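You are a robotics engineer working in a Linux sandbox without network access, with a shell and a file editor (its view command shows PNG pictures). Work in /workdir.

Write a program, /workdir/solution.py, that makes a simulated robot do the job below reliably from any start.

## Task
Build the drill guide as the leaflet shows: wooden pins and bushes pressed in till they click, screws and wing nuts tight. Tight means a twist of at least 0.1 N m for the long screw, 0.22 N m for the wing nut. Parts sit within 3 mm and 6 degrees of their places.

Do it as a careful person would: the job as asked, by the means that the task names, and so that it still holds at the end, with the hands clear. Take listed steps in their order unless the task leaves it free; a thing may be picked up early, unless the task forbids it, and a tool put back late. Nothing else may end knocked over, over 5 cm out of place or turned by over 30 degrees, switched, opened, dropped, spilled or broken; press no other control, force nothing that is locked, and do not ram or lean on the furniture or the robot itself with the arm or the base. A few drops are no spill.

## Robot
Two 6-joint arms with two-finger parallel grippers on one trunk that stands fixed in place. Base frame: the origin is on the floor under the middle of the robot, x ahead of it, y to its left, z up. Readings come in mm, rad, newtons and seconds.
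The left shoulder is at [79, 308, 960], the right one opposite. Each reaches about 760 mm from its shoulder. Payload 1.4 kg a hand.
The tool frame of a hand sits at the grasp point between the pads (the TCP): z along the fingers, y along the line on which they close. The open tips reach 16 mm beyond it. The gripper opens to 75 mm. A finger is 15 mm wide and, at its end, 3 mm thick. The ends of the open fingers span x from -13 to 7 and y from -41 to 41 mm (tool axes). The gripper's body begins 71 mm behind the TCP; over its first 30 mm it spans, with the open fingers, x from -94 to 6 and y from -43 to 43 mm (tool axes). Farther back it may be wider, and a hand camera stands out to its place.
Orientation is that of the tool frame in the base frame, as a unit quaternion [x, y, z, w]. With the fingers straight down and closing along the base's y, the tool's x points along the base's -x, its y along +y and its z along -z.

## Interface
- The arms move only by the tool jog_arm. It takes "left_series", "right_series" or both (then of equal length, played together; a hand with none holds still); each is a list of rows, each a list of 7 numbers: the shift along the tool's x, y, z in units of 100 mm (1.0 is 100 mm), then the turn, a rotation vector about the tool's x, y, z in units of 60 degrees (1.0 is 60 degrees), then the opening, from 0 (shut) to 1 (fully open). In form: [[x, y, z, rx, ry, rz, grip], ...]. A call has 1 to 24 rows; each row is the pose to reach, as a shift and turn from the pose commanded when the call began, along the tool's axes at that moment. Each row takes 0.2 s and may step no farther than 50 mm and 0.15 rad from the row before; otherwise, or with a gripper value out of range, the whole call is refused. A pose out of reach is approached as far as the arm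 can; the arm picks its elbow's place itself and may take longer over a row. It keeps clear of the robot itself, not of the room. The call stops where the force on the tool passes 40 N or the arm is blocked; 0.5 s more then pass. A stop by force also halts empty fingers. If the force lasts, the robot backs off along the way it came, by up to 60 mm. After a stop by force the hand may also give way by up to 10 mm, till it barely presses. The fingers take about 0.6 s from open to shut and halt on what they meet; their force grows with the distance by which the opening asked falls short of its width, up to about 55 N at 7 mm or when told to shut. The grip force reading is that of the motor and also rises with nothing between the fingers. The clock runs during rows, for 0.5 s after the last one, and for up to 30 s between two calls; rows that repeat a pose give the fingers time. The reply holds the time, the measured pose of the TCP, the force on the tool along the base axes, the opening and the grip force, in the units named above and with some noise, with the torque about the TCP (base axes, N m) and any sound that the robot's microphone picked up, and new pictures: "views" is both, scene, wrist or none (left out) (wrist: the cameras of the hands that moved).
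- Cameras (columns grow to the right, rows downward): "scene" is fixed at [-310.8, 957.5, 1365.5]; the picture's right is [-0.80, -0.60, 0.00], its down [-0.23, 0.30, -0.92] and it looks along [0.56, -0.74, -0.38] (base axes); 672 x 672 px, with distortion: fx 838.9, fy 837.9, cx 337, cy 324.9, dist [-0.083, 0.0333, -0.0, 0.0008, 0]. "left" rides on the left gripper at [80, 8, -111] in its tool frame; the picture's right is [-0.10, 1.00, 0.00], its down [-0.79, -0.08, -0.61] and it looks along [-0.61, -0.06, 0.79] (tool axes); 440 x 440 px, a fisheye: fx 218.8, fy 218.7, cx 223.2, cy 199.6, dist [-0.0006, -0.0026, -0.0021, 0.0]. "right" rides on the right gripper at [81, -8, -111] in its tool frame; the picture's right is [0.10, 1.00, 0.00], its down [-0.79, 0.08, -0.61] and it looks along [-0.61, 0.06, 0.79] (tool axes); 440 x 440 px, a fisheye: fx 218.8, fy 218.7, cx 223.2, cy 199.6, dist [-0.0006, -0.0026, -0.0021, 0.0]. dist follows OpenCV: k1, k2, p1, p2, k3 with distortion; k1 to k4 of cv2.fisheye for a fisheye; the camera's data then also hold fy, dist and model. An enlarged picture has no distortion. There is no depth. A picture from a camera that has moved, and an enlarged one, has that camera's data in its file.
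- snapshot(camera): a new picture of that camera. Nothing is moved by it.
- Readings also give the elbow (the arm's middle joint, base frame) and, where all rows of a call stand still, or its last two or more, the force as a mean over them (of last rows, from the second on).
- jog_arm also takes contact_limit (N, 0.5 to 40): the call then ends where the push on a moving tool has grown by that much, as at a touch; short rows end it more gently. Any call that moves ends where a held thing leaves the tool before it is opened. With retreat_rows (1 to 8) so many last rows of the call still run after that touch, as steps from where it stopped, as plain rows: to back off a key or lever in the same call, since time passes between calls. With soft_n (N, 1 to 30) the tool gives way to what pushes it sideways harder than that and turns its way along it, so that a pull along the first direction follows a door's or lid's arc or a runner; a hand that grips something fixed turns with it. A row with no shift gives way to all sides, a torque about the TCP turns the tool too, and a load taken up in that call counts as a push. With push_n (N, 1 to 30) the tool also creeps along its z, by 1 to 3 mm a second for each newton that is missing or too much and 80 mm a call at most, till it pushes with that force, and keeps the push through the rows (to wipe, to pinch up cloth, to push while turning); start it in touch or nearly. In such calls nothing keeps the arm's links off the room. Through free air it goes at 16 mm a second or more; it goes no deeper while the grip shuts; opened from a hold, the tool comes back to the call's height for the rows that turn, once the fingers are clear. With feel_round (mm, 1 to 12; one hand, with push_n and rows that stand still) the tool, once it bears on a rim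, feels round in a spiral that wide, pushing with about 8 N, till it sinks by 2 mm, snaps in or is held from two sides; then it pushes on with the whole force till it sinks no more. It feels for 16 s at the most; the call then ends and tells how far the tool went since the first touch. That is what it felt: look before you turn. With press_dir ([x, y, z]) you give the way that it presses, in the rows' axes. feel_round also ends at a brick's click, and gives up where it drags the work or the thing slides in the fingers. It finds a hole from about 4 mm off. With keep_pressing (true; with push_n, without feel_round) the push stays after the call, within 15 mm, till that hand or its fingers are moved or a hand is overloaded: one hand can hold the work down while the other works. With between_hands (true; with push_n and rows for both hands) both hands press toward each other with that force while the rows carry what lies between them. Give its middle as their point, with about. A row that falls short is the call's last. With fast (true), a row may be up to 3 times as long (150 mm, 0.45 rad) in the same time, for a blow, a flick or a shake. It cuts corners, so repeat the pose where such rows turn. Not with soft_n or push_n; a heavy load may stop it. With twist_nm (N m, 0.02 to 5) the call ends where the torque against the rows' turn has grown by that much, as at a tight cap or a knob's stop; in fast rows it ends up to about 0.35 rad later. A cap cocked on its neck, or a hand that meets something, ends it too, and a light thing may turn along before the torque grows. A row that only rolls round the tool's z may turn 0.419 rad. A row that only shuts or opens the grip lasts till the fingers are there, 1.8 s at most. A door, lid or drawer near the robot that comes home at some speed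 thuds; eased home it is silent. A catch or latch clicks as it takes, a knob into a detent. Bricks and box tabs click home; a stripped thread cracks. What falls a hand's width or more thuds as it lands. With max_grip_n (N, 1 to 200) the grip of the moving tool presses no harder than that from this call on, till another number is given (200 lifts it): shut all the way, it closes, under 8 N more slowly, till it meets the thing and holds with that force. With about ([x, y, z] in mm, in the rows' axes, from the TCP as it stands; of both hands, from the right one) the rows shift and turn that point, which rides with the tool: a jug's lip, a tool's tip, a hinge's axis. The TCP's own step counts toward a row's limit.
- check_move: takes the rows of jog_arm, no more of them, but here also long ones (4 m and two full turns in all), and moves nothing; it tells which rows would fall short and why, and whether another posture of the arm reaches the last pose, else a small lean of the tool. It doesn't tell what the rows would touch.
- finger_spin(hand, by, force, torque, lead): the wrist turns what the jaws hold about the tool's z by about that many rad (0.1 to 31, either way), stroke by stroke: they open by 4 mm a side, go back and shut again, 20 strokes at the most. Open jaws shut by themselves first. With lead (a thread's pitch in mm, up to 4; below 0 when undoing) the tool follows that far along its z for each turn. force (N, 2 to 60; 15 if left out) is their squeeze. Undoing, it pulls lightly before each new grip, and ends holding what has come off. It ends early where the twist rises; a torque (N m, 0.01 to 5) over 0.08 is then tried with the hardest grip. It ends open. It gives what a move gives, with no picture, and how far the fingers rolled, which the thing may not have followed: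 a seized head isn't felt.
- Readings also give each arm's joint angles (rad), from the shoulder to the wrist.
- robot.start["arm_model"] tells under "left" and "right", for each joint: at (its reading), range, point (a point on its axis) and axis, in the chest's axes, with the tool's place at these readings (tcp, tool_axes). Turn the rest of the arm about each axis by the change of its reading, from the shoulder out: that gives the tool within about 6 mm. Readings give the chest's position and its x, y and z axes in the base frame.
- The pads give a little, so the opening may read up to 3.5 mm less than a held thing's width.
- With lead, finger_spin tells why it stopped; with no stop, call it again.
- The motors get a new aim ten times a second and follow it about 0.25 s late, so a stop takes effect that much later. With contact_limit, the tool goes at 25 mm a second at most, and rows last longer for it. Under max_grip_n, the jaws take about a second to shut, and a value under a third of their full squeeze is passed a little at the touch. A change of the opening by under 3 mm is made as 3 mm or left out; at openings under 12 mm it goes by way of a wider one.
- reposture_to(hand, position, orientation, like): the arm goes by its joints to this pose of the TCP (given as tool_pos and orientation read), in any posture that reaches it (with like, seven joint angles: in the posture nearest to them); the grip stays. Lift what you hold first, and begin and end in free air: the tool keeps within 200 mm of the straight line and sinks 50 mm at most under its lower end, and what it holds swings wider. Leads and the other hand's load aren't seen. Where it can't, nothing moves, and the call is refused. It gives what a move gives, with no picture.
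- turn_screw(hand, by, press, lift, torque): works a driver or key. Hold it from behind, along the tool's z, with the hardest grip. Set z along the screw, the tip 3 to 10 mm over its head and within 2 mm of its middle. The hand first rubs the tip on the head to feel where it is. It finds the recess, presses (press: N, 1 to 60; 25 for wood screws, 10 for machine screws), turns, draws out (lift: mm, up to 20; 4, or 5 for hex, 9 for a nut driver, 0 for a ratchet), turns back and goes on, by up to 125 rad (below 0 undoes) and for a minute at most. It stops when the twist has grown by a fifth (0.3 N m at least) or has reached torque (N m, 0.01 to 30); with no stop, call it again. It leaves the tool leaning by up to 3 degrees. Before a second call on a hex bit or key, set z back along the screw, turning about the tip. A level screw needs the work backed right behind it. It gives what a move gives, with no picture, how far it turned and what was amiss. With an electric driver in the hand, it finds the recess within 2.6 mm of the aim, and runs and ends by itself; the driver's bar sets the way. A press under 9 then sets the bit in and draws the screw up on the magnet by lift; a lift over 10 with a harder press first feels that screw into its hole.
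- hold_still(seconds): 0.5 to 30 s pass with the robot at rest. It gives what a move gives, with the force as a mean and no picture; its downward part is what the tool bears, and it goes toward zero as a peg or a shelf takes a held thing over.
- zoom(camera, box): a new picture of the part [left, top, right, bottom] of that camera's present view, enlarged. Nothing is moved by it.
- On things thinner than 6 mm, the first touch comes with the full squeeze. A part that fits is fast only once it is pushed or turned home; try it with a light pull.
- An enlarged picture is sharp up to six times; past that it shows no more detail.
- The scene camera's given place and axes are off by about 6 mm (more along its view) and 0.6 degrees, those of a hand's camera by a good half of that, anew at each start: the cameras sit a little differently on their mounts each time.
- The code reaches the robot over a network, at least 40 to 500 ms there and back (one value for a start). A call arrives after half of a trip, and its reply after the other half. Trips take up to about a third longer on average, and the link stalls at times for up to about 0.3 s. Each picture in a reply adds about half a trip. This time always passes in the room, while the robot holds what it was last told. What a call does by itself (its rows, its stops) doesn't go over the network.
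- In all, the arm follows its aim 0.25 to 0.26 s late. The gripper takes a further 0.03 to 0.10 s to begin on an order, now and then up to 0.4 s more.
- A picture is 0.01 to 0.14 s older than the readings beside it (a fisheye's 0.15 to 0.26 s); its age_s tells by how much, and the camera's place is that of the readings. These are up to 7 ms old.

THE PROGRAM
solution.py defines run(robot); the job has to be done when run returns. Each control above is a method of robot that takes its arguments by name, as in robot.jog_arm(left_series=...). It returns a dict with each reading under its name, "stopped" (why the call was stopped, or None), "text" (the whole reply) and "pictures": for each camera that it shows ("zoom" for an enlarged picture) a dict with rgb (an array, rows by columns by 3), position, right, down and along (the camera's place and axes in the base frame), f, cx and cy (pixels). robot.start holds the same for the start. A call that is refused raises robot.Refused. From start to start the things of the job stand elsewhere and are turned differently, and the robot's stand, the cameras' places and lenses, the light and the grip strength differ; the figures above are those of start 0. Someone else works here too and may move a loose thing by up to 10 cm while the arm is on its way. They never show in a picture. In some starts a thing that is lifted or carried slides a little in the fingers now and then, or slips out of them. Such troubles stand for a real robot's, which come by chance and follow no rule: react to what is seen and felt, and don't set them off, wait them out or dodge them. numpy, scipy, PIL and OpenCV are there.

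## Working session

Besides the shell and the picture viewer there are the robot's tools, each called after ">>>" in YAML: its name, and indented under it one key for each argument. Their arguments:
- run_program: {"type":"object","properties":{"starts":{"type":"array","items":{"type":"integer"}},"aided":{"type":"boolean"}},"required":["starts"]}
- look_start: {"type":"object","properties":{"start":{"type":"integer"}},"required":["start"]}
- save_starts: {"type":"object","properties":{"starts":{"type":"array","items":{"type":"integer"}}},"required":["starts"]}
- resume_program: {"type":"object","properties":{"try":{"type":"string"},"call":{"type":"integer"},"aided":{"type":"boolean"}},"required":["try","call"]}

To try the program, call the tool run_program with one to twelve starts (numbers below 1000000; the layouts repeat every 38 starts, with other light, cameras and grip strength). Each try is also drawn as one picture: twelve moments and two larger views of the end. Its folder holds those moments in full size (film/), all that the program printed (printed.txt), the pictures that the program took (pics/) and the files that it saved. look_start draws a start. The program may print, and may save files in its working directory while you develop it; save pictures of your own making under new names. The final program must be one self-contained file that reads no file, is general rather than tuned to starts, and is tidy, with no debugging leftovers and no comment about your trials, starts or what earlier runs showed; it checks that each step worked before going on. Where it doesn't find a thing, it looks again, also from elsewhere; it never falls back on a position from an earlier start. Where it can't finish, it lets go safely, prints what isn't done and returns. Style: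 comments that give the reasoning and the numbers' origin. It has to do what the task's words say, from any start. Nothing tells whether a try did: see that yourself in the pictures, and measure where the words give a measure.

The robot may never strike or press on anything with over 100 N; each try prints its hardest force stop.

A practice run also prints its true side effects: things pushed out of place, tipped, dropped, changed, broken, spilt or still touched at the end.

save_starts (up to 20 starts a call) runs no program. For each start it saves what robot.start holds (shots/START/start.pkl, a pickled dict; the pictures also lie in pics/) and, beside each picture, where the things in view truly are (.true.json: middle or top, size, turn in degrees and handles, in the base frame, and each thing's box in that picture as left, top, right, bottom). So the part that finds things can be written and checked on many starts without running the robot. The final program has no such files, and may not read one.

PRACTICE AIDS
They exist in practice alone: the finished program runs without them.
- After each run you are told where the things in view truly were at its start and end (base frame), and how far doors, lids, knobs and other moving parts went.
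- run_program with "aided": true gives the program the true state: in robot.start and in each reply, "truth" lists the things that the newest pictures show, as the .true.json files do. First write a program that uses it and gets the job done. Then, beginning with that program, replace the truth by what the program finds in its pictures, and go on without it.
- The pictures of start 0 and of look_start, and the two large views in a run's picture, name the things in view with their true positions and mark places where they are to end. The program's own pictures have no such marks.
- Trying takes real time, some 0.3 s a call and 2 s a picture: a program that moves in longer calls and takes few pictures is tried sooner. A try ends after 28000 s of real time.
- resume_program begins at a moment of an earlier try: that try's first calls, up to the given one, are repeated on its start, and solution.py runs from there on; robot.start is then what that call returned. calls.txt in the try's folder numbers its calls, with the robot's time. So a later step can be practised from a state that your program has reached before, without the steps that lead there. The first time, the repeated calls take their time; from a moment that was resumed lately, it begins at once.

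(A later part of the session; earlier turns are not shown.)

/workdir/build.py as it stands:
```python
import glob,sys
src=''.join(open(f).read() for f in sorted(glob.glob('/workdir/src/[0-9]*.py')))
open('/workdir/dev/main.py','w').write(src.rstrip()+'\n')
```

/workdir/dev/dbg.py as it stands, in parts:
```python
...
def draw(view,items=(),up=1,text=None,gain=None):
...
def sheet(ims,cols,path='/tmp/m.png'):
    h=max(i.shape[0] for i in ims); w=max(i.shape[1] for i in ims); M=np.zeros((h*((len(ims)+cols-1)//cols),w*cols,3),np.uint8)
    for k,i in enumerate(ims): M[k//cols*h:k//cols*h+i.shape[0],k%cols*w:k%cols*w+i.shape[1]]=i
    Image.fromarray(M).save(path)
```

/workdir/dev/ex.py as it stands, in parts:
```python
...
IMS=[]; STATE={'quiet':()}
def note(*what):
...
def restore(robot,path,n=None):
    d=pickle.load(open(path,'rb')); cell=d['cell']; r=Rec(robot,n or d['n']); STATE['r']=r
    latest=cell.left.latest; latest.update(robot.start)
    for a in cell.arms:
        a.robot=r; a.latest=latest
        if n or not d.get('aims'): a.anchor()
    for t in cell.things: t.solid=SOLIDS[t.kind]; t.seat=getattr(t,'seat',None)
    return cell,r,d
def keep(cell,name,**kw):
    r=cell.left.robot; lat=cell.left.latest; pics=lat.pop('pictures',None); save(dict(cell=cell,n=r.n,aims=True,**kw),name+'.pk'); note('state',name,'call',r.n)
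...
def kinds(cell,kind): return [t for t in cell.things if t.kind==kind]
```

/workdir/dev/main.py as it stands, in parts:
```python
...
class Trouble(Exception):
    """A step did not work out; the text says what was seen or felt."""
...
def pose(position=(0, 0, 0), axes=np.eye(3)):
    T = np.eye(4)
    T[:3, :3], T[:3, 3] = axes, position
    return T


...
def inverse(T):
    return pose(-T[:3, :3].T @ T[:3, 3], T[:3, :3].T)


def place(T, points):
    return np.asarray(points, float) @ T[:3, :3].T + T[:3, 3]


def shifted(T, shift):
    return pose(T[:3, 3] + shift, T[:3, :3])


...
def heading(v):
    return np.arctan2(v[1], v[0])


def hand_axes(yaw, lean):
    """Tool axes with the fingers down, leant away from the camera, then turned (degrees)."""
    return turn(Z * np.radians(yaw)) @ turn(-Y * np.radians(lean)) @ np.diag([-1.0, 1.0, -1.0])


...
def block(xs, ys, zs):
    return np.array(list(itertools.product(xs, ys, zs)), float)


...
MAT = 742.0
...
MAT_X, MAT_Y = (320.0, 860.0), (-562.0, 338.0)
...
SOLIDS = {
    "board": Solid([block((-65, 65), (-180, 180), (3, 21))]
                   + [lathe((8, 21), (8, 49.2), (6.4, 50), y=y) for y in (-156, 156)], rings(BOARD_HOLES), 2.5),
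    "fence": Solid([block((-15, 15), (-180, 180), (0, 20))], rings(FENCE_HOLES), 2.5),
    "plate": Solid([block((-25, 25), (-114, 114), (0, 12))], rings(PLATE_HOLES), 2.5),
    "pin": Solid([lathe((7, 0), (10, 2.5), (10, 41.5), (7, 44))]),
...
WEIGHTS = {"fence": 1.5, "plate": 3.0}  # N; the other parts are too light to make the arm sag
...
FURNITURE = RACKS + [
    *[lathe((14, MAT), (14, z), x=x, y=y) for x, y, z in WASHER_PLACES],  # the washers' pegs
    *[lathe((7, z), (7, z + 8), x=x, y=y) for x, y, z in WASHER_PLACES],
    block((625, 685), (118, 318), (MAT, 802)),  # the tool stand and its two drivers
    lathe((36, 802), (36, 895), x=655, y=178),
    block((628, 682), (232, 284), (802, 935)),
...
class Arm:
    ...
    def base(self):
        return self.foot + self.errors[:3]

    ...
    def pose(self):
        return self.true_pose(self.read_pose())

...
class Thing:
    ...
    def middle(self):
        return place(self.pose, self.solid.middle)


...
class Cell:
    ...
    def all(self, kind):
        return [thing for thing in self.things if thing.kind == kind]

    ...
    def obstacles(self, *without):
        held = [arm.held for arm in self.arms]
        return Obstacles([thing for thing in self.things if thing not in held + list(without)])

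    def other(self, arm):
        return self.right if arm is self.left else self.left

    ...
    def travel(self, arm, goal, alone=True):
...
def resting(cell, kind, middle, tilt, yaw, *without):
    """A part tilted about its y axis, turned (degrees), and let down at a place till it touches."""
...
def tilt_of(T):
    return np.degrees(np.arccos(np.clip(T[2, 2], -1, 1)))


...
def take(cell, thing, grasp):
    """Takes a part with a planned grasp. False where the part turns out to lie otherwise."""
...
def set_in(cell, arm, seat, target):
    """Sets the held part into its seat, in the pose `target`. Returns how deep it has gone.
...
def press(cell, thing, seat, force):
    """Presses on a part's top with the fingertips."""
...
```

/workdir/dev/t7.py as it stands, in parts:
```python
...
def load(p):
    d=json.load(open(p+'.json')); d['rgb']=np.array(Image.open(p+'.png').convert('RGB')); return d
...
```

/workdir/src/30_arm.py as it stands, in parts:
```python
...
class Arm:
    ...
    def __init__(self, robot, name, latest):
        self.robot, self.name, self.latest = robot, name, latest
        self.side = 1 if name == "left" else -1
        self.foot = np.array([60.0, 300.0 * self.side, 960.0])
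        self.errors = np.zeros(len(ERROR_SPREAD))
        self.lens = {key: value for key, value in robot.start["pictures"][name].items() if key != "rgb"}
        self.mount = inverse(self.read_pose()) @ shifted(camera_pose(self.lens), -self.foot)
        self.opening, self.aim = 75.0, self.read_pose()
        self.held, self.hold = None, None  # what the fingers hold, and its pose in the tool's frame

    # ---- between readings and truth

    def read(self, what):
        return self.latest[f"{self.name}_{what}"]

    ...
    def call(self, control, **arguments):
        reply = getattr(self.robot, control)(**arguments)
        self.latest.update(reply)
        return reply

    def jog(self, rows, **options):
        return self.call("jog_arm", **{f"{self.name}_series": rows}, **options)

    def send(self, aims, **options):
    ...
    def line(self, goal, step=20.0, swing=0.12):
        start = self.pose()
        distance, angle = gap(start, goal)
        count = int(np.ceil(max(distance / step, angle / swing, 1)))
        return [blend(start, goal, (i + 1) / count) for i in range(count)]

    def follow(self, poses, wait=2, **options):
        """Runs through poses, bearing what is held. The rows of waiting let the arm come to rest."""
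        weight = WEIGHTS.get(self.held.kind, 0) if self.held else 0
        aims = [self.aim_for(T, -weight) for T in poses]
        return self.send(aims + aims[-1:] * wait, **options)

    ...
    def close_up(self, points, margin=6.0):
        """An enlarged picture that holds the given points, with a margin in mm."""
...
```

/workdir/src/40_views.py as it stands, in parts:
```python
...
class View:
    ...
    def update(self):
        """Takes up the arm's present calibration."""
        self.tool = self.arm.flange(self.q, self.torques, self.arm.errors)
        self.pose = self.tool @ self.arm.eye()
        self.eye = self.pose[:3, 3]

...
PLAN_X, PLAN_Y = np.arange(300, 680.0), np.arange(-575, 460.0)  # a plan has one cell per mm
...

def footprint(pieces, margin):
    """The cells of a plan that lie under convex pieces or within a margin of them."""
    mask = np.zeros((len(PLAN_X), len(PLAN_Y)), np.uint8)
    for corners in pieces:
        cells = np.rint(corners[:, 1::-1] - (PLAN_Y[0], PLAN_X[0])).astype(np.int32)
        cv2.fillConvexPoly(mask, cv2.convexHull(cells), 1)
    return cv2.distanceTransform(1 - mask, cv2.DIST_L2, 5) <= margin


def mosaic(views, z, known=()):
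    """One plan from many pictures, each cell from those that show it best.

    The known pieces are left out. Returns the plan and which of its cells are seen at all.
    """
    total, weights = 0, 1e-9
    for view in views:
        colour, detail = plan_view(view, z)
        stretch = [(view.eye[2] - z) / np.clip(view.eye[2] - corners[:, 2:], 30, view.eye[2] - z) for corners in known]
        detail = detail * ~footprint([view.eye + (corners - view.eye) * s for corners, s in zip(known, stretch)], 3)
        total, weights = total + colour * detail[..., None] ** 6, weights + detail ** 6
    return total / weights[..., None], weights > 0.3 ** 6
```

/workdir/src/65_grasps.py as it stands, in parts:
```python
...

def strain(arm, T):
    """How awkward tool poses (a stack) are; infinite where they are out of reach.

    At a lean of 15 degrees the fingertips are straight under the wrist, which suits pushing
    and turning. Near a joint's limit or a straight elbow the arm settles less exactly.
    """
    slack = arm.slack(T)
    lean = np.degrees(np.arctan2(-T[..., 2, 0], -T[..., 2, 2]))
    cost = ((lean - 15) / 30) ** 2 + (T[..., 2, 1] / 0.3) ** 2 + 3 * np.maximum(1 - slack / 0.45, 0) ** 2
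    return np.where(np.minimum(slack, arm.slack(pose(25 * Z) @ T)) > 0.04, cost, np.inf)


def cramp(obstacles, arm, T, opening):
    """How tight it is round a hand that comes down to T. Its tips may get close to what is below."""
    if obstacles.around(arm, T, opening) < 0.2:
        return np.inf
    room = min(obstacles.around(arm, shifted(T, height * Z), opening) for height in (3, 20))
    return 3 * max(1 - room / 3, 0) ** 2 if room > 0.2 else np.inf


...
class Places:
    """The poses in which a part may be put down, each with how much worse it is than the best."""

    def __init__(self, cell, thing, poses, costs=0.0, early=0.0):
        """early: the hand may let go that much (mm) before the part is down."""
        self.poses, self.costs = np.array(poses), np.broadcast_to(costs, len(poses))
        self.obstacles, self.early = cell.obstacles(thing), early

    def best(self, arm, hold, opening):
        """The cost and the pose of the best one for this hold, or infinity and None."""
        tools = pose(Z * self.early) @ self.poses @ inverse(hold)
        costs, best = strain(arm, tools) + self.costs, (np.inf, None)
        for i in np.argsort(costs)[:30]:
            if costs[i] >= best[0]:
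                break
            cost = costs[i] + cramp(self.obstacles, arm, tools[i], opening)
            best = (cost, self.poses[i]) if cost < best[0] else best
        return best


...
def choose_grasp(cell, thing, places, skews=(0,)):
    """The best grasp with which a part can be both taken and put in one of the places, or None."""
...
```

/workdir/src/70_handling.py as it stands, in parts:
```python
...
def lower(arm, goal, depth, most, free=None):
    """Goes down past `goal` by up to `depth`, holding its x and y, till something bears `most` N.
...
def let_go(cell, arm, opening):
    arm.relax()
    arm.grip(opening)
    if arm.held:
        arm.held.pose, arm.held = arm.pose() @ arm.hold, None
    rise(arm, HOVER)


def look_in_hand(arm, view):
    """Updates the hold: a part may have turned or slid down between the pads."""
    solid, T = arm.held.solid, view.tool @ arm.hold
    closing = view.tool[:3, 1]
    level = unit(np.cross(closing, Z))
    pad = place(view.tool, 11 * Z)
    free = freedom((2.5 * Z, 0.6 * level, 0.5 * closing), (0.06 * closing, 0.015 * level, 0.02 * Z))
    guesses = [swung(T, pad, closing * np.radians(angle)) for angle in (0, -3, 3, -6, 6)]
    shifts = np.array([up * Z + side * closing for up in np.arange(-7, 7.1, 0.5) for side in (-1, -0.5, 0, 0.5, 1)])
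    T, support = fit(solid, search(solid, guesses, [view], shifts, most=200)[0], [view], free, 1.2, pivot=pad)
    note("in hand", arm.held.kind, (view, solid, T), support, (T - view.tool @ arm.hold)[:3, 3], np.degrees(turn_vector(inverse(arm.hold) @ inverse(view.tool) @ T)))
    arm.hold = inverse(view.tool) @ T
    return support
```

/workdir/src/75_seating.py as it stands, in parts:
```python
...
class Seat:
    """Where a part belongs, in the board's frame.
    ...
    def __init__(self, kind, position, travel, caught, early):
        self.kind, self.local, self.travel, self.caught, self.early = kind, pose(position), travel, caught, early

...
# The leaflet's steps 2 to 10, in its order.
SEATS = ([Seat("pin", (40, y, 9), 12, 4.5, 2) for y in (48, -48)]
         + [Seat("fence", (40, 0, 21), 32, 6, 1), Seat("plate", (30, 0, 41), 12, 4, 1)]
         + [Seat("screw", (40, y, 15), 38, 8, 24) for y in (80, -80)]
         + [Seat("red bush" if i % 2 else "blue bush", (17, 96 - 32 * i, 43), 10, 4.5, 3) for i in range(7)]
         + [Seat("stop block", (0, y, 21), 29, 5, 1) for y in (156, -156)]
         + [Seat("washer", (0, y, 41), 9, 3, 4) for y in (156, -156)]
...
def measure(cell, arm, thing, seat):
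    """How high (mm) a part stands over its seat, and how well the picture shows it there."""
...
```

```bash
cd /workdir && cat dev/rec.py dev/dbg.py dev/t8.py dev/t6.py dev/t3.py; ls runs | tail -30; ls runs/037_start1; ls shots | head -30; ls shots/0 shots/0/pics
```

```text
"""dev-only proxy: counts calls, keeps truth, saves state"""
import pickle,os,sys,time
import numpy as np
class Rec:
    def __init__(s,robot,n0=0):
        s.r=robot; s.start=robot.start; s.Refused=robot.Refused; s.n=n0; s.truth=list(robot.start.get('truth') or []); s.log=open('log.txt','a')
    def __getattr__(s,name):
        if name.startswith('__'): raise AttributeError(name)
        f=getattr(s.r,name)
        def call(**kw):
            r=f(**kw); s.n+=1
            if r.get('truth'): s.truth+=r['truth']; s.last_truth=r['truth']
            h='left' if 'left_series' in kw or kw.get('hand')=='left' or kw.get('camera')=='left' else 'right'
            if name not in('snapshot','zoom'):
                opt={k:v for k,v in kw.items() if 'series' not in k}; rows=kw.get(h+'_series',[])
                extra={k:v for k,v in r.items() if not k.startswith(('left_','right_','chest')) and k not in('text','pictures','time','truth') and v is not None}
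                s.log.write(f"{s.n} {name} {h[0]} n={len(rows)} {np.round(np.array(rows[-1])*[100,100,100,60,60,60,75],1).tolist() if rows else ''} {opt} -> t={r.get('time')} p={r.get(h+'_tool_pos')} F={r.get(h+'_contact_force')} T={r.get(h+'_ft_torque')} w={r.get(h+'_gripper_width')}/{r.get(h+'_grasp_force')} {extra}\n")
            else: s.log.write(f"{s.n} {name} {h[0]}\n")
            s.log.flush(); return r
        return call
    def __getstate__(s): return {'n':s.n}
    def __setstate__(s,d): s.__dict__.update(d)
def save(obj,name): pickle.dump(obj,open(name,'wb'))
import pickle,glob,sys,time,os
import main
from main import *
from PIL import Image
np.set_printoptions(precision=2,suppress=True,linewidth=170)
class R: pass
def fake(s):
    r=R(); r.start=pickle.load(open(f'/workdir/shots/{s}/start.pkl','rb')); latest=dict(r.start)
    return [Arm(r,h,latest) for h in('left','right')]
def draw(view,items=(),up=1,text=None,gain=None):
    im=view.rgb.copy()
    if gain: im=np.clip(255*(im/255.)**gain,0,255).astype(np.uint8)
    if up!=1: im=cv2.resize(im,None,fx=up,fy=up,interpolation=cv2.INTER_CUBIC)
    for it in items:
        solid,T=it[:2]; col=it[2] if len(it)>2 else (0,255,0)
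        p,_=visible_edges(solid,T,view,it[3] if len(it)>3 else (),600)
        for u in (view.pixels(place(T,p))+.5)*up-.5: cv2.circle(im,tuple(np.rint(u).astype(int).tolist()),0 if up==1 else 1,col,-1)
    if text: cv2.putText(im,text,(3,14),0,.45,(255,255,0))
    return im
def sheet(ims,cols,path='/tmp/m.png'):
    h=max(i.shape[0] for i in ims); w=max(i.shape[1] for i in ims); M=np.zeros((h*((len(ims)+cols-1)//cols),w*cols,3),np.uint8)
    for k,i in enumerate(ims): M[k//cols*h:k//cols*h+i.shape[0],k%cols*w:k%cols*w+i.shape[1]]=i
    Image.fromarray(M).save(path)
from ex import *
for s in map(int,sys.argv[1:]):
    cell=pickle.load(open(f'/workdir/runs/014_start{s}/found.pk','rb'))['cell']
    for t in cell.things:
        if t.kind=='board': continue
        t0=time.time()
        class Any:
            def best(s,*a): return 0,None
        g=choose_grasp(cell,t,Any()) or choose_grasp(cell,t,Any(),(-15,15,-30,30,-45,45))
        if not g or g.cost>2: print(s,t.kind,t.middle.round(),round(tilt_of(t.pose)),g and (g.arm.name,float(round(g.cost,1)),round(np.degrees(np.arctan2(-g.pose[2,0],-g.pose[2,2]))),int(g.opening-g.width),int(g.width)),round(time.time()-t0,2))
print(len(HAND_SKIN))
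from t3 import *
for s in map(int,sys.argv[1:]):
    d=pickle.load(open(f'../runs/014_start{s}/cal.pk','rb')); cell,views=d['cell'],d['views']
    cell.things=[Thing(k,T) for k,T in d['poses'].items()]
    cell.things+=[Thing('pin',pose(p)) for p in PIN_PLACES]+[Thing('washer',pose(p)) for p in WASHER_PLACES]
    for kind,n in (('stop block',2),('blue bush',4),('red bush',3),('index pin',1),('wing nut',2),('screw',2)): cell.things+=find_parts(cell,kind,n,views)[:n]
    pickle.dump(dict(cell=cell,n=d['n']),open(f'../runs/014_start{s}/found.pk','wb')); print(s,d['n'])
from dbg import *
OFF={0:(0,0),1:(-100,0),2:(100,-50),3:(0,100),4:(-100,50),5:(0,100),6:(-100,0),7:(0,-50),8:(0,50),9:(0,-50),10:(-50,-50),11:(-50,100),12:(50,100),13:(100,100),14:(50,0),15:(-100,50),16:(50,0),17:(-50,50),18:(50,100),19:(-100,100)}
NAMES={'blue drill bush':'blue bush','red drill bush':'red bush','locating pin':'pin','long screw':'screw','wide washer':'washer','guide fence':'fence','bush plate':'plate','stop block':'stop block','index pin':'index pin','wing nut':'wing nut','base board':'board'}
def truths(d,s):
    out={}
    for e in d['truth']:
        if e['name'] in NAMES and 'centre' in e:
            c=np.array(e['centre'])-(*OFF[s%38],0)
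            key=[k for k in out if k[0]==NAMES[e['name']] and np.linalg.norm(np.array(k[1])-c)<5]
            out[key[0] if key else (NAMES[e['name']],tuple(c))]=dict(kind=NAMES[e['name']],c=c,yaw=e.get('yaw'),tilt=e.get('tilt'))
    return list(out.values())
if __name__=='__main__':
  for run in sys.argv[1:]:
    s=int(run.split('start')[1]); d=pickle.load(open(run+'/cal.pk','rb')); cell,views=d['cell'],d['views']; t=time.time()
    tr=truths(d,s)
    cell.things=[Thing(k,T) for k,T in d['poses'].items()]
    cell.things+=[Thing('pin',pose(p)) for p in PIN_PLACES]+[Thing('washer',pose(p)) for p in WASHER_PLACES]
    plan=mosaic(views,MAT+10)[0]
    print('==',s)
    for kind,n in (('stop block',2),('blue bush',4),('red bush',3),('index pin',1),('wing nut',2),('screw',2)):
        th=find_parts(cell,kind,n,views); txt=[]
        for i,x in enumerate(th):
            c=[e for e in tr if e['kind']==kind]; e=min(c,key=lambda e:np.linalg.norm(e['c']-x.middle)) if c else None
            dist=np.linalg.norm(e['c']-x.middle) if e else 999
            txt.append(f"{'*' if i<n else ''}{x.support[0]:.2f}x{x.support[1]:.2f} "+(f"d{dist:.0f} t{tilt_of(x.pose):.0f}/{e['tilt']}" if dist<14 else f"?{np.round(x.middle[:2])}"))
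        print(f' {kind} ({len([e for e in tr if e["kind"]==kind])}):',' | '.join(txt))
        cell.things+=th[:n]
    print(' t',round(time.time()-t,1))
    Image.fromarray(np.clip(110*np.exp(plan),0,255).astype(np.uint8)[::-1,::-1]).save(f'/tmp/mos{s}.png')
014_start18
014_start19
014_start2
014_start4
014_start5
014_start6
014_start7
015_start1
016_start1
017_start1
018_start1
019_start1
020_start1
021_start1
022_start1
023_start1
024_start1
025_start1
026_start1
027_start1
028_start1
029_start1
030_start1
031_start1
032_start1
033_start0
034_start0
035_start1
036_start1
037_start1
calls.txt
film
film.png
log.txt
m.png
n000.jpg
n001.jpg
n002.jpg
n003.jpg
n004.jpg
n005.jpg
n006.jpg
n007.jpg
n008.jpg
n009.jpg
n010.jpg
n011.jpg
n012.jpg
n013.jpg
n014.jpg
n015.jpg
n016.jpg
n017.jpg
n018.jpg
n019.jpg
n020.jpg
n021.jpg
n022.jpg
n023.jpg
n024.jpg
p15.pk
p22.pk
p30.pk
p4.pk
p9.pk
pics
printed.txt
solution.py
v000.pk
v001.pk
v003.pk
v004.pk
v005.pk
v006.pk
v008.pk
v009.pk
v010.pk
v011.pk
v013.pk
v014.pk
v015.pk
v016.pk
v018.pk
v019.pk
v020.pk
v021.pk
v023.pk
v024.pk
0
1
10
11
12
13
14
15
16
17
18
19
2
3
4
5
6
7
8
9
shots/0:
pics
start.pkl

shots/0/pics:
000_left.json
000_left.png
000_left.true.json
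000_right.json
000_right.png
000_right.true.json
000_scene.json
000_scene.png
000_scene.true.json
```

View /workdir/start0/pics/000_scene.png

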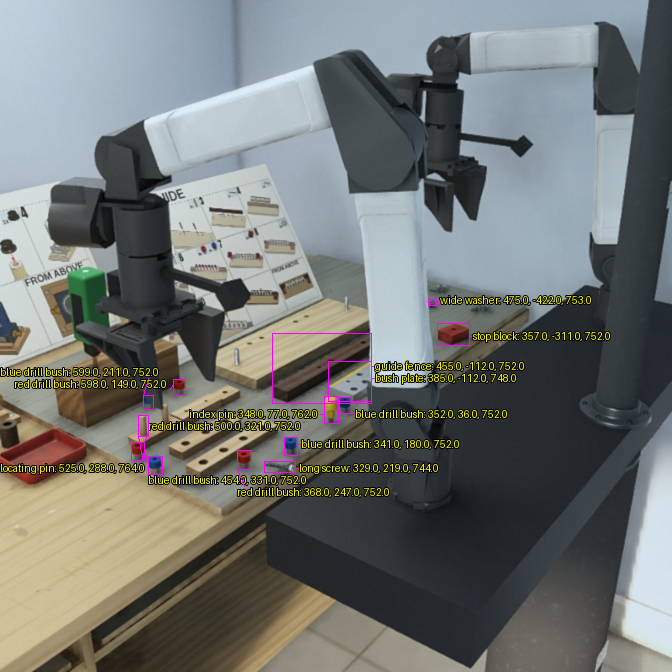

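```bash
cd /workdir && grep -n "heard" runs/037_start1/log.txt | cut -c1-420 | head; grep -rn "heard" runs/0*/log.txt | grep -o "'heard': [^,}]*" | sort | uniq -c; cat > /tmp/a.py <<'E'
import sys; sys.path.insert(0,'/workdir/dev')
from ex import *
cell=pickle.load(open('/workdir/runs/037_start1/p30.pk','rb'))['cell']
for t in cell.things: print(t.kind,t.middle,round(tilt_of(t.pose)),round(np.degrees(heading(t.pose[:3,2]))), getattr(t,'seat',None))
print(cell.left.base(),cell.right.base())
E
OMP_NUM_THREADS=1 python /tmp/a.py
```

```text
174:219 jog_arm r n=2 [11.3, -7.7, 13.7, 2.1, 2.2, -0.5, 0.0] {} -> t=289.2 p=[508.0, -55.0, 815.6] F=[4.7, 3.4, 1.9] T=[0.02, 0.01, 0.0] w=0.0/0.8 {'stopped': 'stopped in row 2 (right hand): the force on the tool passed its limit at 40 N (the readings are from after the stop); the commanded pose is now the measured one', "right joints allow a turn about the tool's z of": [1.222, -2.793], 'heard': 'snap', 'stops so f
      1 'heard': 'snap'
      1 'heard': 'thud'
plate [ 384.4 -113.3  748. ] 0 0 None
board [ 573.2 -111.   765.8] 0 0 None
fence [ 454.7 -112.6  752. ] 0 0 None
pin [612.6 -63.2 771.8] 3 134 <main.Seat object at 0x7f35bdf97890>
pin [525. 288. 764.] 0 0 None
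washer [ 475. -362.  753.] 0 0 None
washer [ 475. -422.  753.] 0 0 None
stop block [ 362.7 -305.1  752.6] 0 0 None
stop block [ 355.8 -367.8  752.3] 0 0 None
blue bush [336.4 306.3 753.9] 7 -62 None
blue bush [329.3 162.2 753.8] 2 76 None
blue bush [334.3 220.4 753.1] 0 0 None
blue bush [438.5 206.7 752.6] 21 176 None
red bush [479.8 158.8 753.3] 5 -149 None
red bush [564.9 236.1 753.4] 2 -127 None
red bush [364.7 157.7 754.3] 0 0 None
index pin [385.8  69.6 764. ] 0 0 None
wing nut [ 582.9 -380.8  749.7] 93 169 None
wing nut [ 575.8 -489.4  749.6] 84 -85 None
screw [357.3  32.4 750. ] 71 90 None
screw [571.9 191.5 746.5] 83 -106 None
[165.3 301.4 971.3] [ 173.4 -299.   962.9]
```

```bash
cd /workdir && python - <<'E'
import re
def sub(f,a,b,cnt=1):
    s=open(f).read(); assert a in s,(f,a); open(f,'w').write(s.replace(a,b,cnt))
sub('src/30_arm.py','''        self.latest.update(reply)
        return reply
''','''        self.latest.update(reply)
        self.heard += f"{reply.get('heard') or ''} "
        if reply.get("heard"):  # DEV
            note("HEARD", reply["heard"])  # DEV
        return reply
''')
sub('src/30_arm.py','''        self.held, self.hold = None, None  # what the fingers hold, and its pose in the tool's frame
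''','''        self.held, self.hold = None, None  # what the fingers hold, and its pose in the tool's frame
        self.heard = ""  # the sounds that came with this arm's moves
''')
sub('src/40_views.py','''def footprint(pieces, margin):
    """The cells of a plan that lie under convex pieces or within a margin of them."""
''','''def distance_plan(pieces):
    """For each cell of a plan, how far (mm) it is from lying under one of the convex pieces."""
''')
sub('src/40_views.py','cv2.DIST_L2, 5) <= margin','cv2.DIST_L2, 5)')
sub('src/40_views.py','detail = detail * ~footprint([view.eye + (corners - view.eye) * s for corners, s in zip(known, stretch)], 3)',
 'detail = detail * (distance_plan([view.eye + (corners - view.eye) * s for corners, s in zip(known, stretch)]) > 3)')
sub('src/65_grasps.py','''    def __init__(self, cell, thing, poses, costs=0.0, early=0.0):
        """early: the hand may let go that much (mm) before the part is down."""
        self.poses, self.costs = np.array(poses), np.broadcast_to(costs, len(poses))
        self.obstacles, self.early = cell.obstacles(thing), early
''','''    def __init__(self, cell, thing, poses, costs=0.0, early=0.0, measure=strain):
        """early: the hand may let go that much (mm) before the part is down."""
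        self.poses, self.costs = np.array(poses), np.broadcast_to(costs, len(poses))
        self.obstacles, self.early, self.strain = cell.obstacles(thing), early, measure
''')
sub('src/65_grasps.py','costs, best = strain(arm, tools) + self.costs','costs, best = self.strain(arm, tools) + self.costs')
sub('src/65_grasps.py','''def cramp(''','''def fine_strain(arm, T):
    """As strain, for finding a hole: past 28 degrees of lean the camera sees its rim nearly edge on."""
    return 1.5 * strain(arm, T) + np.maximum(lean_of(T) - 28, 0) ** 2 / 40


def ease(arm, points, measure=strain):
    """The least strain with which an arm gets its fingertips to each point."""
    tools = np.array([pose(axes=hand_axes(yaw, lean)) for yaw in range(-90, 91, 30) for lean in range(5, 56, 10)])
    tools = np.tile(tools, (len(points), 1, 1, 1))
    tools[..., :3, 3] = points[:, None] + 25 * Z
    return np.minimum(measure(arm, tools).min(1), 50)


def cramp(''')
sub('src/65_grasps.py','''    lean = np.degrees(np.arctan2(-T[..., 2, 0], -T[..., 2, 2]))
    cost = ((lean - 15) / 30)''','''    cost = ((lean_of(T) - 15) / 30)''')
sub('src/65_grasps.py','''def strain(''','''def lean_of(T):
    return np.degrees(np.arctan2(-T[..., 2, 0], -T[..., 2, 2]))


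def strain(''')
sub('src/70_handling.py','''def look_in_hand(''','''def put_down(cell, arm, target, opening):
    """Sets the held part down on a level top, by touch."""
    cell.travel(arm, shifted(target @ inverse(arm.hold), 10 * Z))
    look_in_hand(arm, arm.close_up(place(arm.pose() @ arm.hold, arm.held.solid.corners), 12))
    goal = target @ inverse(arm.hold)
    arm.follow(arm.line(shifted(goal, 4 * Z), 3))
    lower(arm, goal, 10, 2.2 + WEIGHTS.get(arm.held.kind, 0))
    let_go(cell, arm, opening)


def look_in_hand(''')
sub('src/75_seating.py','Seat("pin", (40, y, 9), 12, 4.5, 2)','Seat("pin", (40, y, 10.5), 10.5, 4.5, 2)')
sub('dev/ex.py',"a.robot=r; a.latest=latest","a.robot=r; a.latest=latest; a.heard=''")
E
cat > src/80_staging.py <<'E'
# ======================================================================================
# Getting a part into a hand that can build it in
# ======================================================================================

def free_spots(cell, thing, avoid=()):
    """Places for a small part on the mat or on the board's near strip, and the room round each."""
    board = cell.all("board")[0]
    pieces = [place(other.pose, part) for other in cell.things if other is not thing for part in other.solid.parts
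              if part is not board.solid.parts[0]] + FURNITURE + list(avoid)
    on_mat = block(np.arange(MAT_X[0] + 25, 600, 25), np.arange(MAT_Y[0] + 35, MAT_Y[1] - 30, 25), (MAT,))
    on_board = place(board.pose, block((-38,), np.arange(-100, 101, 25), (21,)))
    rooms = [distance_plan(around)[tuple(np.rint(points[:, :2] - (PLAN_X[0], PLAN_Y[0])).astype(int).T)]
             for points, around in ((on_mat, pieces + [place(board.pose, board.solid.corners)]), (on_board, pieces))]
    points, room = np.vstack([on_mat, on_board]), np.concatenate(rooms) - thing.solid.radius
    return points[room > 8], room[room > 8]


def stands(cell, thing, seat, tilts, avoid=()):
    """Places where a part may wait, each costed by how easily it then gets to its seat."""
    points, room = free_spots(cell, thing, avoid)
    goal = seat.poses(cell)[:1, :3, 3]
    costs = np.min([ease(arm, points) + ease(arm, goal, fine_strain) for arm in cell.arms], 0)
    costs += 2 * np.maximum(1 - room / 40, 0) ** 2
    good = costs < costs.min() + 3
    shapes = [resting(cell, thing.kind, points[0], tilt, yaw, thing) for tilt in tilts for yaw in range(0, 360, 30)]
    poses = [shifted(T, point - points[0]) for point in points[good] for T in shapes]
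    return Places(cell, thing, poses, np.repeat(costs[good], len(shapes)))


def seat_places(cell, thing, seat):
    return Places(cell, thing, seat.poses(cell), early=seat.early, measure=fine_strain)


def plan(cell, thing, seat, moves):
    """The next move of a part: a grasp, its places, and whether they are the seat.

    moves: how often it has been put down already. Each time makes another one less welcome.
    """
    places = seat_places(cell, thing, seat)
    direct = choose_grasp(cell, thing, places)
    options = [(direct.cost, direct, places, True)] if direct else []
    bother = 2.5 + 3 * moves
    for tilts, worse in STANDS.get(thing.kind, ()):
        if not options or min(option[0] for option in options) > bother + worse:
            places = stands(cell, thing, seat, tilts)
            grasp = choose_grasp(cell, thing, places)
            options += [(grasp.cost + bother + worse, grasp, places, False)] if grasp else []
    note("plan", thing.kind, thing.middle, round(tilt_of(thing.pose)), [(round(float(o[0]), 1), o[1].arm.name[0], round(lean_of(o[1].pose)), o[3]) for o in options])
    return min(options, key=lambda option: option[0])[1:] if options else None


UPRIGHT, LYING = ((0,), 0), ((90, -90), 6)
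STANDS = {"pin": (UPRIGHT, LYING), "blue bush": (UPRIGHT, LYING), "red bush": (UPRIGHT, LYING),
          "index pin": (UPRIGHT, LYING), "wing nut": (UPRIGHT, LYING), "screw": (((86, -86), 3),),
          "stop block": (UPRIGHT,), "washer": (UPRIGHT,)}


E
python build.py; cat > dev/t9.py <<'E'
from ex import *
cell=pickle.load(open('/workdir/runs/037_start1/p30.pk','rb'))['cell']
for t in cell.things: t.solid=SOLIDS[t.kind]
for seat in SEATS[1:]:
    t=[t for t in cell.all(seat.kind) if not t.seat][0]
    for m in range(4):
        t0=time.time(); p=plan(cell,t,seat,m)
        if not p: print('NONE'); break
        g,places,direct=p; c,T=places.best(g.arm,g.hold,g.width+6); tool=T@inverse(g.hold)
        print('   ->',g.arm.name,'direct' if direct else 'stage',place(T,t.solid.middle),round(tilt_of(T)),'lean',round(lean_of(tool)),'yaw',round(np.degrees(heading(-tool[:3,0]))),'pad',place(g.hold,np.zeros(3)),'t',round(time.time()-t0,1))
        t.pose=T
        if direct: break
    t.pose=seat.poses(cell)[0]; t.seat=seat
E
cd dev && OMP_NUM_THREADS=1 python t9.py
```

```text
[] plan pin [525. 288. 764.] 0 [(6.0, 'l', 39, True), (2.5, 'l', 15, False)]
   -> left stage [535.6 -10.8 782.3] 0 lean 15 yaw -30 pad [ 9.3  0.  44.8] t 1.2
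[] plan pin [535.6 -10.8 782.3] 0 [(0.0, 'r', 15, True)]
   -> right direct [ 613.  -159.1  771.8] 0 lean 15 yaw 0 pad [ 9.3  0.  44.8] t 0.1
[] plan fence [ 454.7 -112.6  752. ] 0 [(0.0, 'r', 15, True)]
   -> right direct [ 613.2 -111.1  770.3] 0 lean 15 yaw 90 pad [ 3.1 -0.  21.6] t 0.0
[] plan plate [ 384.4 -113.3  748. ] 0 [(0.1, 'r', 9, True)]
   -> right direct [ 603.2 -111.1  786.3] 0 lean 9 yaw 90 pad [ 1.2  0.  17.4] t 0.0
[] plan screw [357.3  32.4 750. ] 71 [(6.3, 'l', 33, True), (5.9, 'r', 21, False)]
   -> right stage [ 445.  -202.   746.4] 86 lean 6 yaw 60 pad [26.   0.  11.6] t 3.0
[] plan screw [ 445.  -202.   746.4] 86 [(8.7, 'l', 39, True), (8.9, 'r', 9, False)]
   -> left direct [613.5 -31.1 775.3] 0 lean -47 yaw -150 pad [-16.   -0.   30.7] t 1.7
[] plan screw [571.9 191.5 746.5] 83 [(8.2, 'r', 39, True), (7.1, 'l', 33, False)]
   -> left stage [ 370.  -102.   746.4] 86 lean 36 yaw -90 pad [-17.1   0.   29.6] t 3.2
[] plan screw [ 370.  -102.   746.4] 86 [(24.2, 'r', -33, True), (8.9, 'l', 9, False)]
   -> left stage [ 395.  -102.   746.4] 86 lean 9 yaw -90 pad [-25.3   0.   18.3] t 1.6
[] plan screw [ 395.  -102.   746.4] 86 [(24.2, 'r', -33, True), (11.9, 'l', 9, False)]
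   -> left stage [ 395.  -102.   746.4] 86 lean 9 yaw -90 pad [-25.3   0.   18.3] t 1.4
[] plan screw [ 395.  -102.   746.4] 86 [(24.2, 'r', -33, True), (14.9, 'l', 9, False)]
   -> left stage [ 395.  -102.   746.4] 86 lean 9 yaw -90 pad [-25.3   0.   18.3] t 1.5
[] plan blue bush [336.4 306.3 753.9] 7 [(0.6, 'l', 15, True)]
   -> left direct [590.6 -15.  792.8] 0 lean 20 yaw 0 pad [ 6.   0.  25.9] t 0.1
[] plan red bush [479.8 158.8 753.3] 5 [(0.2, 'r', 21, True)]
   -> right direct [590.4 -47.  792.8] 0 lean 20 yaw 105 pad [ 5.7  0.  26. ] t 0.1
[] plan blue bush [329.3 162.2 753.8] 2 [(0.4, 'r', 3, True)]
   -> right direct [590.3 -79.  792.8] 0 lean 3 yaw 90 pad [ 0.9  0.  27. ] t 0.8
[] plan red bush [564.9 236.1 753.4] 2 [(1.1, 'l', 33, True)]
   -> left direct [ 590.2 -111.   792.8] 0 lean 31 yaw -45 pad [ 8.8  0.  24.5] t 0.3
[] plan blue bush [334.3 220.4 753.1] 0 [(1.5, 'r', 33, True)]
   -> right direct [ 590.1 -143.   792.8] 0 lean 33 yaw 0 pad [ 9.3  0.  24.3] t 0.7
[] plan red bush [364.7 157.7 754.3] 0 [(0.0, 'r', 15, True)]
   -> right direct [ 590.  -175.   792.8] 0 lean 15 yaw 0 pad [ 4.4  0.  26.4] t 0.0
[] plan blue bush [438.5 206.7 752.6] 21 [(1.3, 'r', 39, True)]
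   -> right direct [ 589.9 -207.   792.8] 0 lean 21 yaw 0 pad [ 6.   0.  28.4] t 0.2
[] plan stop block [ 362.7 -305.1  752.6] 0 [(2.9, 'r', 15, False)]
   -> right stage [395. -52. 752.] 0 lean 15 yaw 30 pad [ 3.4  0.  22.6] t 1.6
[] plan stop block [395. -52. 752.] 0 [(0.0, 'l', 15, True)]
   -> left direct [573.8  45.  770.3] 0 lean 15 yaw 0 pad [ 3.4 -0.  22.6] t 0.0
[] plan stop block [ 355.8 -367.8  752.3] 0 [(1.0, 'r', 3, True)]
   -> right direct [ 572.7 -267.   770.3] 0 lean 3 yaw 0 pad [ 3.7  0.  26. ] t 0.7
[] plan washer [ 475. -362.  753.] 0 [(0.7, 'r', 21, True)]
   -> right direct [573.8  45.  781.3] 0 lean 21 yaw 0 pad [ 3.4  0.  13.9] t 0.3
[] plan washer [ 475. -422.  753.] 0 [(0.4, 'r', 9, True)]
   -> right direct [ 572.7 -267.   781.3] 0 lean 9 yaw 0 pad [ 0.2  0.  13.5] t 0.2
[] plan wing nut [ 582.9 -380.8  749.7] 93 [(7.9, 'r', 45, True)]
   -> right direct [573.8  45.  791.8] 0 lean -48 yaw 150 pad [-11.1   0.   22.5] t 7.3
[] plan wing nut [ 575.8 -489.4  749.6] 84 [(8.5, 'r', 15, False)]
   -> right stage [ 495.  -502.   749.5] 90 lean 9 yaw 0 pad [14.8  0.   7.7] t 5.9
[] plan wing nut [ 495.  -502.   749.5] 90 [(11.6, 'r', 9, False)]
   -> right stage [ 370.  -427.   749.5] 90 lean 9 yaw -60 pad [14.8  0.   7.7] t 5.8
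[] plan wing nut [ 370.  -427.   749.5] 90 [(14.6, 'r', 9, False)]
   -> right stage [ 495.  -502.   749.5] 90 lean 9 yaw 0 pad [14.8 -0.   7.7] t 6.8
[] plan wing nut [ 495.  -502.   749.5] 90 [(17.6, 'r', 9, False)]
   -> right stage [ 370.  -427.   749.5] 90 lean 9 yaw -60 pad [14.8  0.   7.7] t 5.9
[] plan index pin [385.8  69.6 764. ] 0 [(0.0, 'r', 15, True)]
   -> right direct [ 614.2 -111.1  802.8] 0 lean 15 yaw 0 pad [ 8.   0.  39.9] t 0.0
```

```bash
cd /workdir && cat >> src/80_staging.py <<'E'
def deliver(cell, thing, seat):
    """Brings a part, by as many moves as it takes, into the fingers that will set it in."""
    moves = 0
    for _ in range(9):
        step = plan(cell, thing, seat, moves)
        if step is None:
            raise Trouble(f"no hand gets at the {thing.kind} at {thing.middle.round()}")
        grasp, places, last = step
        if take(cell, thing, grasp):
            target = places.best(grasp.arm, grasp.hold, grasp.width + 6)[1]
            if last:
                return grasp, target
            put_down(cell, grasp.arm, target, grasp.width + 12)
            moves += 1
    raise Trouble(f"the {thing.kind} could not be taken")


E
python build.py; cat > solution.py <<'E'
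import sys; sys.path.insert(0,'/workdir/dev')
from ex import *
STATE['quiet']=('lower','slide','push'); STATE['views']=True
def run(robot):
  try:
    cell,r,d=restore(robot,'/workdir/runs/037_start1/p30.pk'); board=kinds(cell,'board')[0]
    cell.all('pin')[0].seat=SEATS[0]
    for k in (1,2,3):
        seat=SEATS[k]; t=[t for t in cell.all(seat.kind) if not t.seat][0]
        g,target=deliver(cell,t,seat); keep(cell,f'a{k}',g=g,target=target)
        depth=set_in(cell,g.arm,seat,target); note('depth',depth)
        if depth<seat.caught: return
        let_go(cell,g.arm,g.width+8); t.seat=seat; note('m',*measure(cell,g.arm,t,seat)); keep(cell,f'b{k}')
        if k==1:
            for f in (12,20,30):
                h=press(cell,t,seat,f)[0]
                if h<1: break
            keep(cell,'c1')
  finally: sheet(IMS,8,'m.png')
E
```

```text
(no output)
```

>>> resume_program:
  try: "runs/037_start1"
  call: 224

```text
start 1: the program ran to its end; ended at 431 s after 101 calls; force stops 1, the hardest at 40 N; side effects: jig dowel1 is still touched; picture: runs/038_start1/film.png
truly, at the start (base frame, mm): guide fence middle [355.0, -112.0, 752.0], turned -90.0 degrees; bush plate middle [285.0, -112.0, 748.0], turned -90.0 degrees; stop block middle [263.0, -304.0, 752.0], turned 74.0 degrees; wide washer middle [375.0, -362.0, 753.0], turned -90.0 degrees; stop block middle [256.0, -367.0, 752.0], turned 109.0 degrees; wide washer middle [375.0, -422.0, 753.0], turned -90.0 degrees; index pin middle [286.0, 70.0, 762.0], turned 119.0 degrees; blue drill bush middle [235.0, 220.0, 752.0], turned -147.0 degrees; red drill bush middle [265.0, 158.0, 752.0], turned 107.0 degrees; blue drill bush middle [332.0, 207.0, 753.0], turned -84.0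 degrees; red drill bush middle [465.0, 236.0, 752.0], turned 31.0 degrees; blue drill bush middle [237.0, 305.0, 752.0], turned 131.0 degrees; red drill bush middle [379.0, 158.0, 752.0], turned 106.0 degrees; blue drill bush middle [230.0, 162.0, 752.0], turned 78.0 degrees; locating pin middle [425.0, 288.0, 764.0], turned -90.0 degrees; long screw middle [260.0, 34.0, 746.0], turned -19.0 degrees
truly, at the end (base frame, mm): guide fence middle [355.0, -112.0, 752.0], turned -90.0 degrees; bush plate middle [285.0, -112.0, 748.0], turned -90.0 degrees; stop block middle [263.0, -304.0, 752.0], turned 74.0 degrees; wide washer middle [375.0, -362.0, 753.0], turned -90.0 degrees; stop block middle [256.0, -367.0, 752.0], turned 109.0 degrees; wide washer middle [375.0, -422.0, 753.0], turned -90.0 degrees; index pin middle [286.0, 70.0, 762.0], turned 119.0 degrees; blue drill bush middle [235.0, 220.0, 752.0], turned -147.0 degrees; red drill bush middle [265.0, 158.0, 752.0], turned 107.0 degrees; blue drill bush middle [335.0, 208.0, 751.0], turned -90.0 degrees; red drill bush middle [465.0, 236.0, 752.0], turned 31.0 degrees; blue drill bush middle [237.0, 305.0, 752.0], turned 131.0 degrees; red drill bush middle [379.0, 158.0, 752.0], turned 106.0 degrees; blue drill bush middle [230.0, 162.0, 752.0], turned 78.0 degrees; locating pin middle [512.0, -160.0, 782.0], turned -1.0 degrees; long screw middle [260.0, 34.0, 746.0], turned -19.0 degrees
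[224] plan pin [525. 288. 764.] 0 [(6.0, 'l', 39, True), (2.5, 'l', 15, False)]
[228] look pin 0.71 [ 0.4 -2.6  1.8] 0.00 #0
[235] grip 8.60 10 [ 0.4 -0.7 -0.5] [-0.7  0.5 -0. ]
[238] in hand pin 0.94 [-0.9  0.6  0.4] [ 0.   0.6 -0.1] #1
[249] plan pin [540.3  -9.9 785. ] 0 [(0.0, 'r', 15, True)]
[254] look pin 0.79 [ 3.3 -2.6 -1. ] 0.00 #2
[264] grip 8.60 10 [-0.2 -0.7  1. ] [-0.1 -0.   0. ]
[265] state a1 call 265
[268] in hand pin 0.82 [ 3.   0.4 -1.8] [ 0.2 -5.   0.2] #3
[268] work pin 0.76 [-1.4 -2.6  1.9] -0.50 #4
[276] in hand pin 0.78 [ 0.2  0.1 -0.4] [ 0.4 -0.2 -0. ] #5
[276] work pin 0.75 [-0.2 -0.2  0. ] -0.89 #6
[323] slid -1.40 2.03 #7
[325] depth 3.95
```

```bash
cd /workdir && grep NOTE runs/038_start1/log.txt | sed -n '18,110p' | cut -c8-100
```

```text
[254] look pin 0.79 [ 3.3 -2.6 -1. ] 0.00 #2
[260] lower [-1.5 -0.3 -4.4] 0.00
[261] lower [ 0.3  0.4 -1.3] -0.20
[262] lower [ 0.2  0.  -1.2] 0.00
[263] lower [0.1 0.8 0.9] -0.80
[264] grip 8.60 10 [-0.2 -0.7  1. ] [-0.1 -0.   0. ]
[265] state a1 call 265
[268] in hand pin 0.82 [ 3.   0.4 -1.8] [ 0.2 -5.   0.2] #3
[268] work pin 0.76 [-1.4 -2.6  1.9] -0.50 #4
[269] lower [-0.4  0.3 -4.2] 0.00
[270] lower [-0.1  0.  -3. ] 0.50
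[271] lower [-0.7 -0.2 -1.7] 0.00
[272] lower [ 0.8 -0.3  1. ] 0.80
[273] lower [0.9 0.5 3.5] 1.00
[274] lower [ 0.5 -0.1  4.5] 2.00
[275] lower [0.3 0.2 4.4] 3.00
[276] in hand pin 0.78 [ 0.2  0.1 -0.4] [ 0.4 -0.2 -0. ] #5
[276] work pin 0.75 [-0.2 -0.2  0. ] -0.89 #6
[276] slide 2.36 -0.17 0.00 3.00 0.00
[277] slide 2.17 1.40 0.29 5.10 1.31
[278] slide 2.36 1.01 -0.51 1.20 2.99
[279] slide 2.17 -0.55 0.15 1.30 4.31
[280] slide 2.30 0.32 -0.11 2.80 5.94
[281] slide 2.02 0.53 0.27 3.80 7.16
[282] slide 1.27 0.76 -0.18 3.70 7.91
[283] slide 1.06 0.67 -0.08 1.60 9.20
[284] slide 0.85 0.96 0.14 3.00 10.49
[285] slide 0.14 0.12 0.47 2.20 11.28
[286] slide 0.38 -0.67 0.49 3.20 13.02
[287] slide -1.49 0.32 0.03 4.00 0.00
[288] slide -1.12 -0.47 0.05 4.10 1.87
[289] slide -1.28 0.22 0.54 3.00 3.21
[290] slide -1.69 0.14 0.16 4.20 4.31
[291] slide -1.68 0.24 0.17 2.40 5.82
[292] slide -1.58 0.23 0.25 2.70 7.41
[293] slide -1.29 -0.35 0.08 3.80 9.21
[294] slide -1.30 -0.36 0.06 3.40 10.69
[295] slide -1.57 0.14 -0.03 2.10 11.92
[296] slide -2.12 0.85 -0.21 5.10 12.88
[297] slide 1.19 0.58 0.44 2.40 0.00
[298] slide 0.92 1.17 0.44 2.90 1.24
[299] slide 1.57 0.46 0.07 3.70 3.38
[300] slide 1.25 0.18 0.16 1.90 4.56
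[301] slide 1.15 0.28 0.26 2.70 5.96
[302] slide 1.13 0.28 0.18 3.30 7.45
[303] slide 0.71 -0.58 0.42 2.70 8.53
[304] slide -5.23 -0.70 -0.01 2.90 4.09
[305] slide 5.11 0.70 0.36 3.00 0.00
[306] slide 4.52 0.82 -0.11 3.10 2.41
[307] slide 4.56 1.89 0.35 2.80 5.46
[308] slide 4.45 1.60 0.37 4.20 8.33
[309] slide 4.60 0.34 0.29 2.10 11.47
[310] slide 4.13 0.65 0.03 4.50 14.00
[311] slide -4.71 0.27 0.30 4.10 0.00
[312] slide 4.70 -0.37 0.30 3.50 0.00
[313] slide 4.45 0.52 0.59 3.00 2.75
[314] slide 4.13 0.24 -0.10 4.40 5.43
[315] slide 4.17 0.25 -0.06 2.90 8.47
[316] slide -1.73 -0.38 0.45 1.90 5.57
[317] slide -1.93 -0.47 0.95 4.70 6.87
[318] slide -2.16 -0.85 0.07 2.20 8.14
[319] slide -1.71 -0.18 1.34 3.90 10.09
[320] slide -1.91 -0.18 0.94 3.30 11.38
[321] slide -1.86 -0.96 0.94 2.00 12.93
[323] slid -1.40 2.03 #7
[323] lower [0. 0. 2.] 2.80
[324] lower [0.2 0.7 3.3] 3.80
[325] lower [0.2 0.9 4. ] 5.20
[325] depth 3.95
```

View /workdir/runs/038_start1/m.png

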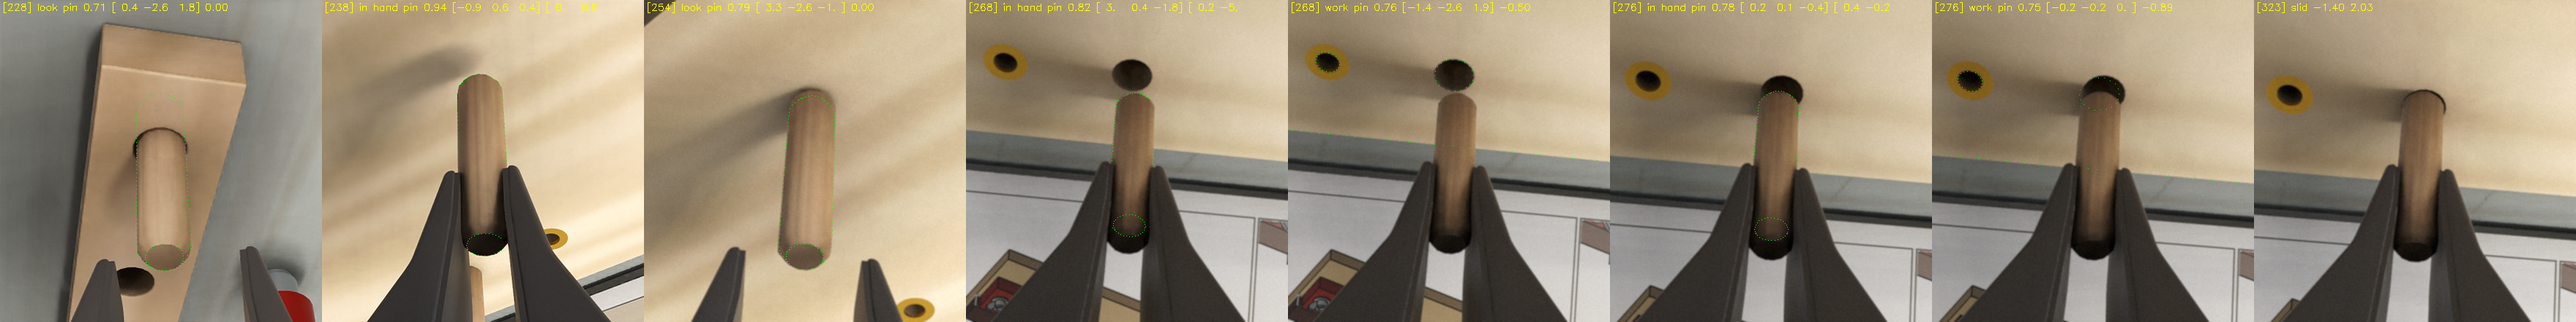

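```bash
cd /workdir/runs/038_start1 && ls pics | tail -12; python -c "
import cv2,numpy as np,pickle,sys
sys.path.insert(0,'/workdir/dev')
from ex import *
ims=[]
for k in (3,5):
    w,v,T=pickle.load(open(f'v{k:03d}.pk','rb')); print(v.rgb.shape)
    ims.append(draw(v,[(SOLIDS['pin'],T)],gain=0.55))
ims.append(cv2.resize(cv2.imread('n007.jpg')[...,::-1],ims[0].shape[:2]))
sheet(ims,3,'/tmp/m.png')
"
```

```text
277_zoom.json
277_zoom.png
294_zoom.json
294_zoom.png
308_right.json
308_right.png
309_zoom.json
309_zoom.png
317_zoom.json
317_zoom.png
367_zoom.json
367_zoom.png
(440, 440, 3)
(440, 440, 3)
```

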